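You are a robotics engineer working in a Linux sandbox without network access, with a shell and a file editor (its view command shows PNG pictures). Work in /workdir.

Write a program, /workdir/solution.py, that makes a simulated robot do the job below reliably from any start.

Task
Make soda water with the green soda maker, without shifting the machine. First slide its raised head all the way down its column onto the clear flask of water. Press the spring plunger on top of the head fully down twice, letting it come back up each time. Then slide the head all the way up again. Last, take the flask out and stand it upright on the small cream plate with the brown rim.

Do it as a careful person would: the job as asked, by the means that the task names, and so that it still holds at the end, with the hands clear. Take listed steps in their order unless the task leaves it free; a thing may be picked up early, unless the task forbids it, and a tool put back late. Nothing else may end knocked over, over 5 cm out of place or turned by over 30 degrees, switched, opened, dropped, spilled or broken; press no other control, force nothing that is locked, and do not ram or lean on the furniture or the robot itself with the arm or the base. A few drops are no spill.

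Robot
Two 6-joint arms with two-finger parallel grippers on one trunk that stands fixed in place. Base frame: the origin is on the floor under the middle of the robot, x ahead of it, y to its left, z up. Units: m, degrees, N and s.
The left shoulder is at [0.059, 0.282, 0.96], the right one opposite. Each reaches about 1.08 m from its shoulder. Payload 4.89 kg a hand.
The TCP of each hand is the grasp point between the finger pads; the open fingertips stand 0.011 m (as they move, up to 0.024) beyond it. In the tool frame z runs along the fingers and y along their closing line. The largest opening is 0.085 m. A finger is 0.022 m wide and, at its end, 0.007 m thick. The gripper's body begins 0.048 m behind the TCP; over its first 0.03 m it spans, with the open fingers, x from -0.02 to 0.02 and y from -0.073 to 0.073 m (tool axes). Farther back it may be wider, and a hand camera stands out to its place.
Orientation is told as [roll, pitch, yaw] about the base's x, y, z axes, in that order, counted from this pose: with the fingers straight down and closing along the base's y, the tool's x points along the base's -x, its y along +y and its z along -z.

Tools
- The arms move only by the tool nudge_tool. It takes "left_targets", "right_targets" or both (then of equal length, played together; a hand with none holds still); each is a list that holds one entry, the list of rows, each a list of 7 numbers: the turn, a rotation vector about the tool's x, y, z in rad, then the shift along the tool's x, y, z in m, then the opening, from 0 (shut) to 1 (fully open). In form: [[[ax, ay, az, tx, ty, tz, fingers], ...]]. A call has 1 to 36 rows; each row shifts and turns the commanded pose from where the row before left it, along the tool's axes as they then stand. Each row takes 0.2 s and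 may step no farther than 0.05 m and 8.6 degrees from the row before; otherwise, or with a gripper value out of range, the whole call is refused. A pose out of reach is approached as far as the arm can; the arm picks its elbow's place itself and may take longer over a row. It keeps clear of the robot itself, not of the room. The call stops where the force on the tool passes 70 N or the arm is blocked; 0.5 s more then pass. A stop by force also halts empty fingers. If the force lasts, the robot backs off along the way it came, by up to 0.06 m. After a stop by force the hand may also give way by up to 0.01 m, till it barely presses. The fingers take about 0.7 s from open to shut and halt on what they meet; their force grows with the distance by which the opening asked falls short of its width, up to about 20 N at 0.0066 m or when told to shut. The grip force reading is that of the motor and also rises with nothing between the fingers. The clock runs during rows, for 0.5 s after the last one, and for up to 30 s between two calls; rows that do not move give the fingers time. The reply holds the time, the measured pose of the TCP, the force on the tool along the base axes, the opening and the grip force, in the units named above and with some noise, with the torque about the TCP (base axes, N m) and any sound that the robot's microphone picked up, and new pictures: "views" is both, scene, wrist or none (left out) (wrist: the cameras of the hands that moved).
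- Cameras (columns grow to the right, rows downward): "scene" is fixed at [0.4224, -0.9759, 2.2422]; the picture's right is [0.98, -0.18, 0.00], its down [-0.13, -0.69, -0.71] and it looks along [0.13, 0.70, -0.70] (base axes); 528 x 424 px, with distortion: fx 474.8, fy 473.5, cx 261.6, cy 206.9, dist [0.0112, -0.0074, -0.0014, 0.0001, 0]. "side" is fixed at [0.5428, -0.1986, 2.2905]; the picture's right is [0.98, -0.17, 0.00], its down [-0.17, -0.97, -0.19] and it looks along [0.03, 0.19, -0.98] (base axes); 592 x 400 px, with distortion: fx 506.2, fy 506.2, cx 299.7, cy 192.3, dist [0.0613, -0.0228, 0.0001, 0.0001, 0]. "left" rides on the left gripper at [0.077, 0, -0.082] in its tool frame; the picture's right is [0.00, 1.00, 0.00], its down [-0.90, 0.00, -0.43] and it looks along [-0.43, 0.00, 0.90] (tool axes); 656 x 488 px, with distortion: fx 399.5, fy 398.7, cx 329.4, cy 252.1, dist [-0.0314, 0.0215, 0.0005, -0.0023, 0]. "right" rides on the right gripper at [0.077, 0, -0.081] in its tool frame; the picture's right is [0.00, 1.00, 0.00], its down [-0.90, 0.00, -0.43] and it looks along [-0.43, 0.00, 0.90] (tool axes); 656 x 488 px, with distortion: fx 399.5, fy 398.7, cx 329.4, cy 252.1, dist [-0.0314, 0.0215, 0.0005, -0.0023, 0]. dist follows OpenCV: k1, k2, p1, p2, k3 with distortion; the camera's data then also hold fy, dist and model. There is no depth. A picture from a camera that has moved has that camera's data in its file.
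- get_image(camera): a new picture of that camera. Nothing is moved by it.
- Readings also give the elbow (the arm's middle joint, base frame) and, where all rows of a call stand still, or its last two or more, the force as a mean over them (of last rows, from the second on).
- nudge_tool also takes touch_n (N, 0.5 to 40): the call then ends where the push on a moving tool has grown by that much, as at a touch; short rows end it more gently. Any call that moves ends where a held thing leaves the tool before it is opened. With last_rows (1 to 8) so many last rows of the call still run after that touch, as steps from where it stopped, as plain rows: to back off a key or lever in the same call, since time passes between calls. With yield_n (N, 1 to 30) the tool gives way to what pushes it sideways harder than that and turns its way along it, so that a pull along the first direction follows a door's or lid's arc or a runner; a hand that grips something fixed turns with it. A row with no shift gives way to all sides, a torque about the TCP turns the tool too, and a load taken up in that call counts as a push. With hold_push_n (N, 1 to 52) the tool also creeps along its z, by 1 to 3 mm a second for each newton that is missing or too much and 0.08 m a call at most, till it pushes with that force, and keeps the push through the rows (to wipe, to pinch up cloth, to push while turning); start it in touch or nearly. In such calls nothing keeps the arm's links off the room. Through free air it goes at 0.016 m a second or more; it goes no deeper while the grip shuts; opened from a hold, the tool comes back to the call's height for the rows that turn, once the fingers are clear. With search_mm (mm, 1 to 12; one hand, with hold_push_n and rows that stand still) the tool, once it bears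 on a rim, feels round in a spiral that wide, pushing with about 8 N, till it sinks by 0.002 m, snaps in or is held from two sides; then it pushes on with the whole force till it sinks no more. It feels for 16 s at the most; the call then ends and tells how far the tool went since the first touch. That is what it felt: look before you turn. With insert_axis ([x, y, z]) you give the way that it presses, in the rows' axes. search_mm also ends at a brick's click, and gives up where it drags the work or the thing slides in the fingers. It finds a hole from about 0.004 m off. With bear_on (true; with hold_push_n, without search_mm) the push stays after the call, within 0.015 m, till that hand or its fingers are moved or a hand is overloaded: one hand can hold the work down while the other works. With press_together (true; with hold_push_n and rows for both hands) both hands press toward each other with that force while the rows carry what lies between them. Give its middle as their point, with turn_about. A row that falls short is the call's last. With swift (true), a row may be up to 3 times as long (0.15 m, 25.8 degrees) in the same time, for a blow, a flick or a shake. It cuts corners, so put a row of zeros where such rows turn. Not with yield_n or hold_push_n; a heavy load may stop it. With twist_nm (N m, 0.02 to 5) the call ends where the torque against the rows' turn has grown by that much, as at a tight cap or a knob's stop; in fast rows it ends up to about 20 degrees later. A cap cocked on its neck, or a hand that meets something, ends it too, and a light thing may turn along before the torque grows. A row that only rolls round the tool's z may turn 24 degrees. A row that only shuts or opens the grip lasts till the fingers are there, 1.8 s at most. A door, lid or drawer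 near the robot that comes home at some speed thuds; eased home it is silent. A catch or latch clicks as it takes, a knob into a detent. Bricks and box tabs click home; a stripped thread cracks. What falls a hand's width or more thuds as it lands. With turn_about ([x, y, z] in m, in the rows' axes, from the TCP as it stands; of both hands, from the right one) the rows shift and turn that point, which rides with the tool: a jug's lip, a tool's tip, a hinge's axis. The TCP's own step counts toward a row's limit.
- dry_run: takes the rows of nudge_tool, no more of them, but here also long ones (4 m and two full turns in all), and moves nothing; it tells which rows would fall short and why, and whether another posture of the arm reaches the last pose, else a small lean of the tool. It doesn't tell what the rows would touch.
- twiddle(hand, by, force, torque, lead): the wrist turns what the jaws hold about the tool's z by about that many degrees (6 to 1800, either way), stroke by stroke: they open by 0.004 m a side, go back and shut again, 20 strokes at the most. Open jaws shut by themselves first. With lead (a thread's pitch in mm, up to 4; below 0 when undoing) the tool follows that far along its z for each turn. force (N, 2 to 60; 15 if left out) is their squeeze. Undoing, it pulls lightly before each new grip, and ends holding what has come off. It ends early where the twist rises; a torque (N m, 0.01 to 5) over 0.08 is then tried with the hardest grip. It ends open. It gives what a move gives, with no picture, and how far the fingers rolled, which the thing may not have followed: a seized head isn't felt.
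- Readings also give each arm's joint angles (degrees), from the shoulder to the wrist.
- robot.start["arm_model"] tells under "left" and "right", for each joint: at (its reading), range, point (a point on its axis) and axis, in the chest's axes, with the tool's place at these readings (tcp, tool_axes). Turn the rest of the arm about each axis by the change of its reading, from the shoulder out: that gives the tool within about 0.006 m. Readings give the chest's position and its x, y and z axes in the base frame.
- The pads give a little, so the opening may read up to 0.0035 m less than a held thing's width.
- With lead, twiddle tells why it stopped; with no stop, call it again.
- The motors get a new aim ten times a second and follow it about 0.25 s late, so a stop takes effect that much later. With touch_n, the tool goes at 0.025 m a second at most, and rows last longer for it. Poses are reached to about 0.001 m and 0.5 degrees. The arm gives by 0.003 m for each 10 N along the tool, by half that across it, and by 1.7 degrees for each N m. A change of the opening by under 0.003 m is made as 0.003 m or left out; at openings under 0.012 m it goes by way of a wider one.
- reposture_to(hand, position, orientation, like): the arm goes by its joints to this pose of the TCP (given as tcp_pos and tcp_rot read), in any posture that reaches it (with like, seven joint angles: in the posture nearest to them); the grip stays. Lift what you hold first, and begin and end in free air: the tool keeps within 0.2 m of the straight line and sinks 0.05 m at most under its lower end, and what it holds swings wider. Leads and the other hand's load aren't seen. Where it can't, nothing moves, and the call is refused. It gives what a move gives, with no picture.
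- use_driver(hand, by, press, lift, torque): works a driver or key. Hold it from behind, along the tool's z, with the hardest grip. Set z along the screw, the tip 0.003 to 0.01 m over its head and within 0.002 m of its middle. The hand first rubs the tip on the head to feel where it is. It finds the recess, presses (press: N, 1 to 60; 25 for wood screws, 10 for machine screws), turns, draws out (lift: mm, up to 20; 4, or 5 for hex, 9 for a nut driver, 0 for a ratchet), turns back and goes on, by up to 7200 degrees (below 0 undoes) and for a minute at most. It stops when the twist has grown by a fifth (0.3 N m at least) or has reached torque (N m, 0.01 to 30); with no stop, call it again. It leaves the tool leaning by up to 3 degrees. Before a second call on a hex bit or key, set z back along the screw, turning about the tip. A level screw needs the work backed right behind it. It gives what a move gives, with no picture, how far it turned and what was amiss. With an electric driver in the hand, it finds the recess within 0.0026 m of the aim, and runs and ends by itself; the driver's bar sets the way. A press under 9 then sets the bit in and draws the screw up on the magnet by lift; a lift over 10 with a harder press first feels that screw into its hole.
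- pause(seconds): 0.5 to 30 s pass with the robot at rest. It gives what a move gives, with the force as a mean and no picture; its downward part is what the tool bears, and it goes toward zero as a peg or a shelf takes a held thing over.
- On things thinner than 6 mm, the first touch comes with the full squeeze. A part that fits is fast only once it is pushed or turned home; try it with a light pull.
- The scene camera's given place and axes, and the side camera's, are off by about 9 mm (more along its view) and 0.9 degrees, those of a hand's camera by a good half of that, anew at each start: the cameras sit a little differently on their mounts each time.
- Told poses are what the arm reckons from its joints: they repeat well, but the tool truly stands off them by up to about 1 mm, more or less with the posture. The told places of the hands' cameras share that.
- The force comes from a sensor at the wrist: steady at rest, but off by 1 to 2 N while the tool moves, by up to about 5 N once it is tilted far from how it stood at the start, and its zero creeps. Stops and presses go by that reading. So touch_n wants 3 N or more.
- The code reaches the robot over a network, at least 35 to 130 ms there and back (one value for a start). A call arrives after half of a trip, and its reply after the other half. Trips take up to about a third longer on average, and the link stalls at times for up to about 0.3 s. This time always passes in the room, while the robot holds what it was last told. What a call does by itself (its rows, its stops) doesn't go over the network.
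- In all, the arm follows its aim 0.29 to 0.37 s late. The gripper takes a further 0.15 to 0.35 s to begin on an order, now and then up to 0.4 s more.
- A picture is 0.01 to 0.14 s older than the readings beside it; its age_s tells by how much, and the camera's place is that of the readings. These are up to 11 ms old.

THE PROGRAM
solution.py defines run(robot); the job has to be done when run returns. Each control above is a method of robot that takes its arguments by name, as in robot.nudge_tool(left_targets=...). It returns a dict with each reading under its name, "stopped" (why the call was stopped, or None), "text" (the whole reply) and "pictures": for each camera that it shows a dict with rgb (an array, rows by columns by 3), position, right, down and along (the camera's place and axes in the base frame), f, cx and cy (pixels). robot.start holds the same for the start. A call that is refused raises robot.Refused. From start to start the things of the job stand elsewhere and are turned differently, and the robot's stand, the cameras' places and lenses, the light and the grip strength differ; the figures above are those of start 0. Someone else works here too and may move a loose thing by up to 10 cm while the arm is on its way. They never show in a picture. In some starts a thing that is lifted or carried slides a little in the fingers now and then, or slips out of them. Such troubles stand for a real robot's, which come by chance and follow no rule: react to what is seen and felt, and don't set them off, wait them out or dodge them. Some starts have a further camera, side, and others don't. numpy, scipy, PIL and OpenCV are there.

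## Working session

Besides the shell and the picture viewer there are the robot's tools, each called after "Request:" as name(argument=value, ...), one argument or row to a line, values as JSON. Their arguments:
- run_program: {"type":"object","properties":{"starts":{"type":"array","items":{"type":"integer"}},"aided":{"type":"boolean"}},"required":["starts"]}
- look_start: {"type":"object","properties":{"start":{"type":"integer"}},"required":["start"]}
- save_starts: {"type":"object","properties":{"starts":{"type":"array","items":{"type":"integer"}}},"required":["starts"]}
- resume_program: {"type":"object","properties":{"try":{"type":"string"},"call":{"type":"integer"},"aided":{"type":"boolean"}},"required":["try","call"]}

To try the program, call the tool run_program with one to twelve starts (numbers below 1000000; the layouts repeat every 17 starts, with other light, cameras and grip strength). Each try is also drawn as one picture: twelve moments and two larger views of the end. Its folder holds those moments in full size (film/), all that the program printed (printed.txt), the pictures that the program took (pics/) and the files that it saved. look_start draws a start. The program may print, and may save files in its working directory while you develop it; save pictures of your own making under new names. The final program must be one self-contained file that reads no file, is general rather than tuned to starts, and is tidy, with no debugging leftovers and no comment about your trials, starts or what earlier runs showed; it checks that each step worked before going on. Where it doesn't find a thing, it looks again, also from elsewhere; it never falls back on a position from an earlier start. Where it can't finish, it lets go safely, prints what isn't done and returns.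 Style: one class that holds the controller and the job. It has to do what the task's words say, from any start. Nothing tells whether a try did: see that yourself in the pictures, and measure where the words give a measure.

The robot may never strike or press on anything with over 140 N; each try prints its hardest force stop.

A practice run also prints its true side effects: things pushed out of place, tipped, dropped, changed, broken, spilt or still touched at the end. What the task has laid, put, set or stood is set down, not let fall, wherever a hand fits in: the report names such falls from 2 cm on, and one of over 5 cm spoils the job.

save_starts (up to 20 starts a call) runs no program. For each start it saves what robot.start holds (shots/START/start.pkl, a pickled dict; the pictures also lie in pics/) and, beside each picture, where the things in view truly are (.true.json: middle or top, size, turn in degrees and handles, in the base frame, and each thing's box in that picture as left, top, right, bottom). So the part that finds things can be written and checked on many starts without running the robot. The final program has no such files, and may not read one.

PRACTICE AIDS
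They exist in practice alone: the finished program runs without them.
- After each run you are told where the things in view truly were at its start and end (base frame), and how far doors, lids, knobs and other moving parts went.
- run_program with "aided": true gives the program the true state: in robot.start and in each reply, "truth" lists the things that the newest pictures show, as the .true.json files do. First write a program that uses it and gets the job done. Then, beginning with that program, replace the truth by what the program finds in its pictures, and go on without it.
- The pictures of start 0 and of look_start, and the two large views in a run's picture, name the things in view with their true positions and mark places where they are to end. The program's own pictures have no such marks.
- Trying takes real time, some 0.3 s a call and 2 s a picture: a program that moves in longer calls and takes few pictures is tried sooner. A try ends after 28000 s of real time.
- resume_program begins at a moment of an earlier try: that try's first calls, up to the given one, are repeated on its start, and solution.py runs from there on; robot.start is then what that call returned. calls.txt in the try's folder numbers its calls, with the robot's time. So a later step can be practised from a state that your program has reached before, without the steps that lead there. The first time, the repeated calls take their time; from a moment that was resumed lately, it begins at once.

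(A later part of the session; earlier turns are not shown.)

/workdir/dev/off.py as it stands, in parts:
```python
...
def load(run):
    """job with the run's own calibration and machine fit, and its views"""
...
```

```bash
cd /workdir && cat solution.py | sed -n 420,810p
```

```text
    def flask_match(self, view, feet, blur):
        """For each foot position, how well the picture's edges run along an upright flask's outline."""
        away = self.camera_pose(view)[0] - feet
        bearing = np.arctan2(away[:, 1], away[:, 0])[:, None]
        spread = np.arccos(np.minimum(FLASK_RADIUS / np.linalg.norm(away[:, :2], axis=1), 1.0))[:, None]
        heights, arc = np.linspace(0.01, FLASK_HEIGHT - 0.005, 24), np.linspace(-0.9, 0.9, 12)
        pieces = [(ring(FLASK_RADIUS, bearing + sign * spread) + heights[:, None] * UP, UP) for sign in (-1, 1)]
        for angles, height in ((bearing + spread * arc, 0.0),
                               (bearing + np.hstack([spread * arc, np.pi + (np.pi - spread) * arc]), FLASK_HEIGHT)):
            pieces.append((ring(FLASK_RADIUS, angles) + height * UP, ring(1.0, angles + np.pi / 2)))
        points = feet[:, None] + np.hstack([points for points, _ in pieces])
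        tangents = np.hstack([np.broadcast_to(tangent, points.shape) for points, tangent in pieces])
        pixels, seen = self.project(view, points)
        directions = self.project(view, points + 0.001 * tangents)[0] - pixels
        return (seen * along_edges(view["colour"], pixels, directions, blur)).sum(1) / np.maximum(seen.sum(1), 36)

    def find_flask(self, views, near, reach):
        """The foot of the upright flask within `reach` of a point; None if it is not seen there."""
        for steps, blur in ((reach * np.linspace(-1, 1, 81), 1.5), (reach * np.linspace(-0.05, 0.05, 25), 0.7)):
            feet = self.ground(near + grid(steps, steps, [0.0]).reshape(-1, 3))
            scores = np.mean([self.flask_match(view, feet, blur) for view in views], axis=0)
            near = feet[scores.argmax()]
        return near if scores.max() > 0.3 else None

    def flask_at(self, view, foot):
        """Whether a picture taken from the front shows the flask on this spot; it tells depth less well."""
        found = self.find_flask([view], foot, 0.014)
        return found is not None and np.all(np.abs((found - foot) @ turn("z", self.heading))[:2] < [0.009, 0.005])

    def grip_height(self):
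        """How high above its foot the flask is held, as the hand's camera sees it; None if it does not."""
        shifts = grid(np.linspace(-12, 12, 17), np.linspace(-1.5, 1.5, 5), np.arange(-6, 65, 0.5)) / 1000
        offsets = (FLASK_GRIP + shifts.reshape(-1, 3)) @ turn("z", self.heading).T
        scores = self.flask_match(self.look(), self.pose()[0] - offsets, 1.0)
        return offsets[scores.argmax(), 2] if scores.max() > 0.2 else None

    # ------------------------------------------------------------------ looking round

    def first_look(self):
        """Find machine and plate roughly. Gives the views taken."""
        views = [self.view(camera, picture) for camera, picture in self.robot.start["pictures"].items()]
        for swing in (None, 20.0, -15.0):
            if swing is not None:
                for hand, side in (("left", 1.0), ("right", -1.0)):
                    self.go(np.array([0.44, 0.26 * side, 1.3]), tool_axes(-side * swing, 60.0, 0.0), hand=hand)
                views += [self.look(camera) for camera in self.robot.start["pictures"]]
            if self.scan_for_machine(views, np.array([0.5, -0.4, 0.7]), np.array([1.0, 0.4, 1.1]),
                                     0.0125, np.arange(-45, 46, 15)):
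                for view in sorted(views, key=lambda view: np.linalg.norm(view["position"] - self.origin)):
                    self.plate = self.find_plate(view)
                    if self.plate is not None:
                        return views
        raise RuntimeError("the soda maker and the plate were not both found")

    def post_hands(self):
        """The hand on the plate's side turns its camera up; the other one watches from out of the way."""
        if self.plate[1] > self.origin[1]:
            self.hand, self.watcher, self.side = "left", "right", 1.0
        post = self.origin + [-0.21, -0.26 * self.side, 0.38]
        sight = self.plate - post
        self.go(post, tool_axes(np.degrees(np.arctan2(sight[1], sight[0])), 58.0, 0.0), hand=self.watcher)
        angles = Rotation.from_matrix(tool_axes(-45.0 * self.side, 15.0) @ TOOL_DOWN).as_euler("xyz", degrees=True)
        self.reading = self.robot.reposture_to(hand=self.hand, position=[0.42, 0.05 * self.side, 1.3],
                                               orientation=angles.tolist(), like=CAMERA_UP_JOINTS)
        self.aim[self.hand] = self.pose()
        if self.reading["stopped"]:
            raise RuntimeError("the arm could not turn its camera up")

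    def survey_machine(self, views=()):
        """Measure the machine and the height of its head from close by."""
        self.opening[self.hand] = 1.0
        for swing, distance in ((35.0, 0.28), (20.0, 0.32), (45.0, 0.30)):
            middle = self.origin + 0.36 * UP
            close = [self.face(middle, swing, distance), self.face(middle, swing / 2, distance - 0.03, 20.0),
                     self.face(middle, 0.0, distance - 0.02), self.face(middle, 0.0, distance - 0.06, upright=False)]
            views = [*views, *close]
            slack = np.array([0.12, 0.12, 0.06])
            if self.calibrate(views) and self.scan_for_machine(close, self.origin - slack, self.origin + slack,
                                                               0.006, self.heading + np.arange(-20, 21, 5)):
                self.scan_for_head(close)
                self.fit_machine(close)
                if sum(self.head_in_place(view) for view in close) >= 2:
                    return
        raise RuntimeError("the soda maker could not be measured")

    def survey_plate(self):
        """Measure the plate with the working hand, and learn how the other cameras misjudge it."""
        self.opening[self.hand] = 1.0
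        ahead = min(self.plate[0], self.origin[0] + 0.03)
        for sideways, distance in ((0.0, 0.24), (0.1, 0.29), (-0.1, 0.29)):
            spot = np.array([ahead, self.plate[1] + sideways, self.origin[2] + 0.27])
            plate = self.find_plate(self.face(spot, 0.0, distance, 20.0))
            if plate is not None:
                self.plate = plate
                for camera in [self.watcher] + [name for name in self.robot.start["pictures"] if name not in self.aim]:
                    watched = self.find_plate(self.look(camera), plate)
                    if watched is not None and np.linalg.norm(watched - plate) < 0.06:
                        self.plate_offsets[camera] = watched - plate
                return
        raise RuntimeError("the plate was not found")

    def plate_moved(self):
        """Look at the plate with the other cameras; if it has been moved, note where to."""
        for camera, offset in self.plate_offsets.items():
            watched = self.find_plate(self.look(camera), self.plate + offset)
            if watched is not None:
                if np.linalg.norm(watched - offset - self.plate) < 0.012:
                    return False
                self.plate = watched - offset
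                return True
        return False

    def survey_flask(self):
        """Find the standing flask from two sides, near where it last was."""
        self.opening[self.hand] = 1.0
        back, aside, _ = self.in_machine(self.flask)
        middle = self.ground(self.flask) + 0.2 * UP
        swings = (-15.0, 15.0, -8.0) if aside * self.side > 0.12 else (25.0, -12.0, 35.0)
        for swing, distance, reach in zip(swings, (0.22, 0.26, 0.3), (0.12, 0.2, 0.2)):
            views = [self.face(middle, s, distance + max(back - 0.05, 0.0)) for s in (swing, 0.0)]
            flask = self.find_flask(views, self.flask, reach)
            if flask is not None:
                self.flask = flask
                return views
        raise RuntimeError("the flask was not found standing")

    def flask_seated(self, view):
        """Whether the flask stands under the nozzle; in doubt it is looked for from two sides."""
        if self.flask_at(view, self.seat()):
            return True
        self.survey_flask()
        return np.linalg.norm(self.flask - self.seat()) < 0.008

    # ------------------------------------------------------------------ head and plunger

    def tab(self):
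        return self.at_machine(TAB_GRIP + self.lift * UP)

    def face_tab(self):
        self.opening[self.hand] = 0.5
        return self.face(self.tab(), 0.0, 0.14, upright=False)

    def slide_head(self, way):
        """Pinch the head's tab and slide it to its lower (-1) or upper (+1) stop.

        False, with the machine measured anew, if it did not get there."""
        if self.head_in_place(self.face_tab()):
            self.go(self.tab() - ring(0.04, np.radians(self.heading)), speed=0.1)
            pinched = self.move(self.tab(), speed=0.04, touch_n=5.0) and abs(self.grip(0.0) - TAB_THICKNESS) < 0.004
            at_stop = pinched and self.run_to_stop(way)
            self.grip(JAWS_OPEN / 2)
            self.back_off(0.14)
            if at_stop and self.head_in_place(self.look()):
                return True
        self.survey_machine()
        return False

    def run_to_stop(self, way):
        """Slide the pinched head to just short of its stop, and feel for a force beyond its friction.

        The upper stop is met gently, for a harder pull would tip the machine."""
        goal, height, lift = HEAD_TRAVEL * (way > 0), self.pose()[0][2], self.lift
        end = self.aim[self.hand][0] + (goal - lift) * UP
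        if abs(goal - lift) < 0.02:
            self.move(end - 0.02 * way * UP, speed=0.02)
        self.creep(0.005 * way)
        self.move(end - 0.004 * way * UP, speed=0.04, rest=0, touch_n=6.0)
        forces = [self.creep(0.0), self.creep(0.0006 * way)]
        for _ in range(22):
            forces.append(self.creep(0.0006 * way))
            resistance = way * (np.median(forces[:-1]) - forces[-1])
            self.lift = lift + self.pose()[0][2] - height
            short = way * (goal - self.lift)
            if resistance > (2.0 if way > 0 and short < 0.0015 else 5.0):
                self.creep(-0.0015 * way)
                if abs(short) < 0.005:
                    self.lift = goal
                return abs(short) < 0.005
        return False

    def lower_head(self):
        """Slide the head down onto the flask, which is first put back if it has been moved."""
        for _ in range(5):
            if not self.flask_seated(self.face_tab()):
                if self.lift < HEAD_TRAVEL - 0.005:
                    self.raise_head()
                self.take_flask()
                self.put_on_seat()
            elif self.slide_head(-1) and self.flask_seated(self.look()):
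                return
        raise RuntimeError("the head did not come down on the flask")

    def raise_head(self):
        if not any(self.slide_head(1) for _ in range(3)):
            raise RuntimeError("the head did not get to its upper stop")

    def press_plunger(self):
        """Press the plunger down to its stop with the shut fingers, and let it come up again."""
        for _ in range(3):
            top = self.at_machine(PLUNGER_TOP - PRESS_TIP)
            self.opening[self.hand] = 0.0
            if self.head_in_place(self.face(top + 0.03 * UP, 0.0, 0.15, PRESS_DIP)):
                self.go(top + 0.015 * UP, speed=0.1)
                at_stop, springs_back = self.stroke(top)
                self.back_off(0.15)
                if at_stop and not springs_back:
                    raise RuntimeError("the plunger did not come back up")
                if at_stop:
                    return
            self.survey_machine()
        raise RuntimeError("the plunger did not get to its stop")

    def stroke(self, top):
        """Down from `top` and up again. Tells whether a hard stop was felt, and the spring on the way back."""
        self.go(top + 0.004 * UP, speed=0.03, rest=4)
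        free, push, depth, at_stop = self.force(), 0.0, -0.004, False
        while not at_stop and push < 50.0 and depth < PLUNGER_TRAVEL + 0.008 and not self.reading["stopped"]:
            last_push, last_depth = push, depth
            push, depth = self.creep(-0.003) - free, top[2] - self.pose()[0][2]
            at_stop = depth > PLUNGER_TRAVEL - 0.005 and depth - last_depth < 0.0008 and push - last_push > 3.0
        self.move(top - 0.005 * UP, speed=0.02, rest=4)
        springs_back = self.force() - free > 1.0
        self.go(top + 0.015 * UP, speed=0.03, rest=3)
        return at_stop, springs_back

    # ------------------------------------------------------------------ flask

    def take_flask(self):
        """Grip the flask above its middle.

        It is looked at again on the way there. A doubtful look sends the hand back for a new survey,
        which counts for more if it finds the flask on the same spot."""
        rotation, doubted = turn("z", self.heading), None
        for _ in range(4):
            views = self.survey_flask()
            confirmed = doubted is not None and np.linalg.norm(self.flask - doubted) < 0.005
            for distance in (0.12, 0.06):
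                self.go(self.flask + rotation @ (FLASK_GRIP - [distance, 0.0, 0.0]), tool_axes(self.heading, 0.0),
                        speed=0.04 + distance / 2)
                views.append(self.look())
                if not (confirmed or self.flask_at(views[-1], self.flask)):
                    doubted = self.flask
                    break
                refined = self.find_flask(views, self.flask, 0.003)
                self.flask = self.flask if refined is None else refined
            else:
                distance = 0.0
                self.go(self.flask + rotation @ FLASK_GRIP, speed=0.04, rest=4)
                empty = self.force()
                if abs(self.grip(0.0) - 2 * FLASK_RADIUS) < 0.004:
                    self.holding = {"offset": rotation @ FLASK_GRIP, "seen": self.grip_height(), "empty": empty}
                    return
                self.grip(JAWS_OPEN)
            self.back_off(0.12 - distance)
        raise RuntimeError("the flask could not be gripped")

    def foot(self):
        return self.pose()[0] - self.holding["offset"]

    def still_held(self):
        """Whether the flask is in the fingers; notes how far it has slid down in them."""
        if self.width() > 2 * FLASK_RADIUS + 0.002:
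            self.grip(0.0)
        if abs(self.width() - 2 * FLASK_RADIUS) > 0.004:
            return False
        before, seen = self.holding["seen"], self.grip_height()
        if before is None:
            self.holding["seen"] = seen
        elif seen is not None and abs(seen - before) > 0.002:
            self.holding.update(offset=self.holding["offset"] + (seen - before) * UP, seen=seen)
        return True

    def carry(self, foot):
        """Bring the flask's foot to a point, the height first, in short guarded stretches. False if it slipped out."""
        for _ in range(16):
            way = foot - self.foot()
            if way[2] > 0.003:
                self.shift(way[2] * UP, speed=0.02, rest=0)
            elif way[2] < -0.003:
                self.shift(way[2] * UP, speed=0.02, rest=0, touch_n=3.5)
            elif np.linalg.norm(way[:2]) > 0.003:
                self.shift(way * min(1.0, 0.06 / np.linalg.norm(way)), speed=0.03, rest=0, touch_n=3.5)
            else:
                return True
            if not self.still_held():
                return False
        raise RuntimeError("something is in the flask's way")

    def carry_over(self, goal):
        """Carry the flask to just above a place. It passes the nozzle low and sideways."""
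        here, there = self.in_machine(self.foot()), self.in_machine(goal)
        gates = np.clip([here[1], there[1]], -NOZZLE_CLEAR, NOZZLE_CLEAR)
        heights = [CARRY_HIGH if abs(end[1]) > NOZZLE_CLEAR else CARRY_LOW for end in (here, there)]
        route = [[there[0], there[1], heights[1]]]
        if gates[0] != gates[1]:
            route = [[0.0, gates[0], heights[0]], [0.0, gates[1], CARRY_LOW]] + route
        return all(self.carry(self.at_machine(point)) for point in route)

    def set_down(self):
        """Lower the flask until its weight is borne. False if it is still held and not on the level expected."""
        ground = self.ground(self.foot())
        self.shift(ground - self.foot() + 0.003 * UP, speed=0.015, rest=0, touch_n=3.0)
        borne = any(self.creep(-0.0012) > self.holding["empty"] - 1.0 for _ in range(60))
        return not self.still_held() or (borne and self.foot()[2] < ground[2] + 0.004)

    def let_go(self):
        self.flask = self.ground(self.foot())
        self.grip(JAWS_OPEN)
        self.holding = None
        self.back_off(0.13)

    def put_on_seat(self):
        if self.carry_over(self.seat()):
            self.set_down()
        self.let_go()

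    def put_on_plate(self):
        """Set the held flask down in the plate's middle; if it finds no level footing, it goes back on its seat."""
        for _ in range(4):
            slipped_out = not self.carry_over(self.plate)
            if slipped_out or (not self.plate_moved() and self.set_down() and not self.plate_moved()):
                self.let_go()
                return
        self.put_on_seat()

    def serve_flask(self):
        """Stand the flask on the plate, and see that it stands in its middle."""
        self.survey_plate()
        for _ in range(5):
            self.take_flask()
            self.put_on_plate()
            self.survey_flask()
            self.survey_plate()
            if np.linalg.norm((self.flask - self.plate)[:2]) < 0.02:
                return
        raise RuntimeError("the flask does not stand on the plate")

    # ------------------------------------------------------------------ the job

    def prepare(self):
        views = self.first_look()
        self.post_hands()
        self.survey_machine([view for view in views if view["camera"] == self.hand])
        self.flask = self.seat()

    def keep_head_up(self):
        if not self.head_in_place(self.face(self.origin + 0.36 * UP, 20.0, 0.28)):
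            self.survey_machine()
            if self.lift < HEAD_TRAVEL - 0.003:
                self.raise_head()

    def withdraw(self):
        """Leave things safe: a held flask is set down, and the hand comes away open."""
        self.aim[self.hand] = self.pose()
        if self.holding:
            if self.set_down():
                self.let_go()
            else:
                self.put_on_seat()
        elif self.flask is not None:
            self.grip(max(self.width(), JAWS_OPEN / 2))
            self.back_off(0.05)

    def run(self):
        steps = [("finding the soda maker", self.prepare),
                 ("lowering the head", self.lower_head),
                 ("the first press", self.press_plunger),
                 ("the second press", self.press_plunger),
                 ("raising the head", self.raise_head),
                 ("standing the flask on the plate", self.serve_flask),
                 ("seeing that the head is still up", self.keep_head_up)]
        for index, (_, step) in enumerate(steps):
            try:
                step()
            except (RuntimeError, self.robot.Refused) as trouble:
                print(f"Stopped: {trouble}. Not done: {', '.join(name for name, _ in steps[index:])}.")
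                try:
                    self.withdraw()
                except (RuntimeError, self.robot.Refused) as trouble:
                    print(f"The hand could not be drawn clear: {trouble}.")
                return
        print("The soda water is made and stands on the plate.")


def run(robot):
    SodaJob(robot).run()
```

```bash
cd /workdir && for d in runs/01[78]_*; do cmp -s $d/solution.py solution.py && echo -n "same " || echo -n "DIFF "; done; echo; ls runs/018_start2012/pics | head -70; cat runs/018_start2012/pics/$(ls runs/018_start2012/pics | grep json | tail -1); echo; cat runs/018_start2012/printed.txt; sed -n 30,150p runs/018_start2012/calls.txt | tr '\n' ';'
```

```text
same same same same same same same same same same same same same same same same same 
000_left.json
000_left.png
000_right.json
000_right.png
000_scene.json
000_scene.png
000_side.json
000_side.png
005_right.json
005_right.png
007_right.json
007_right.png
010_right.json
010_right.png
012_right.json
012_right.png
015_right.json
015_right.png
017_right.json
017_right.png
051_right.json
051_right.png
052_right.json
052_right.png
055_right.json
055_right.png
076_right.json
076_right.png
095_right.json
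095_right.png
119_right.json
119_right.png
122_right.json
122_right.png
123_left.json
123_left.png
124_scene.json
124_scene.png
125_side.json
125_side.png
127_right.json
127_right.png
129_right.json
129_right.png
131_right.json
131_right.png
134_right.json
134_right.png
137_right.json
137_right.png
139_right.json
139_right.png
141_right.json
141_right.png
144_right.json
144_right.png
146_right.json
146_right.png
148_right.json
148_right.png
150_right.json
150_right.png
152_right.json
152_right.png
155_right.json
155_right.png
156_left.json
156_left.png
165_right.json
165_right.png
{"position": [0.3843, -0.115, 1.3465], "right": [0.3462, -0.9381, 0.0027], "down": [-0.4044, -0.1519, -0.9018], "along": [0.8465, 0.3112, -0.432], "f": 399.5, "cx": 329.4, "cy": 252.1, "fy": 398.7, "dist": [-0.0314, 0.0215, 0.0005, -0.0023, 0], "model": "radial", "age_s": 0.035}
The soda water is made and stands on the plate.
30 61.5 s nudge_tool;31 63.2 s nudge_tool;32 65.0 s nudge_tool;33 66.8 s nudge_tool;34 68.6 s nudge_tool;35 70.4 s nudge_tool;36 72.2 s nudge_tool;37 75.8 s nudge_tool;38 78.8 s nudge_tool;39 78.9 s get_image;40 79.0 s get_image;41 83.9 s nudge_tool;42 84.0 s get_image;43 86.6 s nudge_tool;44 88.6 s nudge_tool;45 90.4 s nudge_tool;46 92.2 s nudge_tool;47 94.0 s nudge_tool;48 95.8 s nudge_tool;49 97.6 s nudge_tool;50 99.4 s nudge_tool;51 101.2 s nudge_tool;52 102.9 s nudge_tool;53 104.7 s nudge_tool;54 107.3 s nudge_tool;55 109.5 s nudge_tool;56 112.5 s nudge_tool;57 113.7 s nudge_tool;58 113.8 s get_image;59 116.5 s nudge_tool;60 118.5 s nudge_tool;61 120.3 s nudge_tool;62 122.1 s nudge_tool;63 123.9 s nudge_tool;64 125.7 s nudge_tool;65 127.5 s nudge_tool;66 129.2 s nudge_tool;67 131.1 s nudge_tool;68 132.8 s nudge_tool;69 135.2 s nudge_tool;70 137.4 s nudge_tool;71 140.4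 s nudge_tool;72 145.0 s nudge_tool;73 145.1 s get_image;74 147.4 s nudge_tool;75 150.1 s nudge_tool;76 152.5 s nudge_tool;77 154.3 s nudge_tool;78 161.6 s nudge_tool;79 163.3 s nudge_tool;80 165.2 s nudge_tool;81 166.9 s nudge_tool;82 168.7 s nudge_tool;83 170.5 s nudge_tool;84 172.3 s nudge_tool;85 174.1 s nudge_tool;86 175.9 s nudge_tool;87 177.7 s nudge_tool;88 179.5 s nudge_tool;89 181.3 s nudge_tool;90 183.1 s nudge_tool;91 185.5 s nudge_tool;92 188.5 s nudge_tool;93 188.6 s get_image;94 193.2 s nudge_tool;95 193.3 s get_image;96 193.6 s get_image;97 193.8 s get_image;98 194.0 s get_image;99 196.5 s nudge_tool;100 196.6 s get_image;101 198.6 s nudge_tool;102 198.7 s get_image;103 201.4 s nudge_tool;104 201.5 s get_image;105 204.1 s nudge_tool;106 204.2 s get_image;107 208.2 s nudge_tool;108 210.4 s nudge_tool;109 210.5 s get_image;110 212.2 s nudge_tool;111 212.2 s get_image;112 213.5 s nudge_tool;113 213.6 s get_image;114 217.4 s nudge_tool;115 217.5 s get_image;116 218.9 s nudge_tool;117 219.0 s get_image;118 220.6 s nudge_tool;119 220.6 s get_image;120 224.4 s nudge_tool;121 224.5 s get_image;122 228.4 s nudge_tool;123 228.5 s get_image;124 230.6 s nudge_tool;125 230.7 s get_image;126 231.2 s get_image;127 233.9 s nudge_tool;128 235.7 s nudge_tool;129 237.5 s nudge_tool;130 239.3 s nudge_tool;131 241.1 s nudge_tool;132 242.9 s nudge_tool;133 244.7 s nudge_tool;134 244.8 s get_image;135 245.3 s get_image;136 248.4 s nudge_tool;137 251.2 s nudge_tool;138 253.2 s nudge_tool;139 253.3 s get_image;140 254.9 s nudge_tool;141 255.0 s get_image;142 257.1 s nudge_tool;143 257.2 s get_image;144 257.5 s get_image;145 257.7 s get_image;146 257.9 s get_image;147 260.2 s nudge_tool;148 260.2 s get_image;
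```

```bash
cd /workdir && cat > /tmp/cnt.py <<'E'
import json,glob,os,numpy as np
for d in sorted(glob.glob('runs/01[78]_*')):
    fs=sorted(glob.glob(d+'/pics/*.json'))
    rec=[(os.path.basename(f)[:-5],json.load(open(f))) for f in fs]
    hand=[n.split('_')[1] for n,_ in rec if not n.startswith('000')][0]
    r=[(n,j) for n,j in rec if n.endswith(hand) and not n.startswith('000')]
    # press looks: upright camera, dip 10 -> along z = -sin(35.5)
    press=[n for n,j in r if abs(j['along'][2]+np.sin(np.radians(35.5)))<0.02]
    lev=[(n,j['position'][2]) for n,j in r if abs(j['along'][2]+0.43)<0.02]
    z=np.array([v for _,v in lev]); zmin=z.min()
    low=[round((v-zmin)*1000,1) for _,v in lev if v<zmin+0.06]
    print(d[-9:],hand,'presses',len(press),low)
E
python3 /tmp/cnt.py
```

```text
start2003 right presses 2 [np.float64(13.1), np.float64(13.3), np.float64(12.6), np.float64(23.4), np.float64(24.0), np.float64(29.8), np.float64(29.6), np.float64(30.4), np.float64(29.3), np.float64(29.7), np.float64(0.0)]
start2004 right presses 2 [np.float64(12.8), np.float64(12.6), np.float64(12.8), np.float64(22.8), np.float64(23.2), np.float64(28.6), np.float64(28.4), np.float64(29.3), np.float64(29.0), np.float64(28.9), np.float64(0.0)]
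start2005 right presses 2 [np.float64(10.2), np.float64(10.2), np.float64(10.1), np.float64(20.5), np.float64(20.5), np.float64(27.1), np.float64(26.8), np.float64(27.2), np.float64(27.2), np.float64(27.0), np.float64(0.0)]
start2006 right presses 2 [np.float64(13.0), np.float64(13.0), np.float64(13.2), np.float64(22.2), np.float64(23.5), np.float64(28.7), np.float64(29.0), np.float64(29.1), np.float64(28.1), np.float64(0.0)]
start2007 right presses 2 [np.float64(13.0), np.float64(13.3), np.float64(13.1), np.float64(23.5), np.float64(23.1), np.float64(29.7), np.float64(30.0), np.float64(30.3), np.float64(29.4), np.float64(0.0)]
start2008 right presses 2 [np.float64(12.5), np.float64(12.4), np.float64(13.1), np.float64(21.3), np.float64(22.5), np.float64(28.5), np.float64(28.6), np.float64(28.4), np.float64(28.6), np.float64(28.3), np.float64(0.0)]
start2009 right presses 2 [np.float64(12.9), np.float64(13.0), np.float64(13.1), np.float64(23.5), np.float64(23.3), np.float64(29.1), np.float64(29.3), np.float64(29.5), np.float64(29.1), np.float64(0.0)]
start2010 right presses 2 [np.float64(12.6), np.float64(12.6), np.float64(12.9), np.float64(22.2), np.float64(21.6), np.float64(28.2), np.float64(28.0), np.float64(28.2), np.float64(28.2), np.float64(0.0)]
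start2011 right presses 2 [np.float64(12.8), np.float64(12.6), np.float64(12.9), np.float64(22.1), np.float64(23.5), np.float64(29.3), np.float64(29.3), np.float64(29.1), np.float64(29.2), np.float64(28.6), np.float64(0.0)]
start2012 right presses 2 [np.float64(7.4), np.float64(6.8), np.float64(7.0), np.float64(17.8), np.float64(18.0), np.float64(18.1), np.float64(24.9), np.float64(29.9), np.float64(30.0), np.float64(31.1), np.float64(29.9), np.float64(0.0)]
start2013 right presses 2 [np.float64(12.7), np.float64(13.3), np.float64(13.1), np.float64(22.6), np.float64(24.1), np.float64(29.8), np.float64(29.4), np.float64(29.7), np.float64(29.6), np.float64(0.0)]
start2014 right presses 2 [np.float64(3.7), np.float64(4.0), np.float64(4.4), np.float64(12.6), np.float64(13.0), np.float64(21.6), np.float64(22.1), np.float64(27.4), np.float64(27.8), np.float64(27.6), np.float64(28.5), np.float64(0.0)]
start2015 right presses 2 [np.float64(13.2), np.float64(13.3), np.float64(13.1), np.float64(23.1), np.float64(23.8), np.float64(29.4), np.float64(29.5), np.float64(29.3), np.float64(29.4), np.float64(29.4), np.float64(0.0)]
start2016 right presses 2 [np.float64(12.0), np.float64(12.7), np.float64(13.2), np.float64(22.4), np.float64(22.3), np.float64(28.2), np.float64(28.6), np.float64(28.4), np.float64(28.7), np.float64(28.5), np.float64(28.8), np.float64(0.0)]
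start2017 right presses 2 [np.float64(13.1), np.float64(13.1), np.float64(13.4), np.float64(23.4), np.float64(25.0), np.float64(29.2), np.float64(29.0), np.float64(30.3), np.float64(29.4), np.float64(30.2), np.float64(0.0)]
start2018 right presses 2 [np.float64(12.9), np.float64(13.1), np.float64(13.0), np.float64(22.9), np.float64(22.9), np.float64(28.2), np.float64(29.4), np.float64(28.2), np.float64(29.2), np.float64(0.0)]
start2019 right presses 2 [np.float64(12.8), np.float64(12.6), np.float64(13.1), np.float64(22.0), np.float64(22.8), np.float64(28.0), np.float64(28.5), np.float64(27.9), np.float64(28.6), np.float64(27.7), np.float64(0.0)]
```

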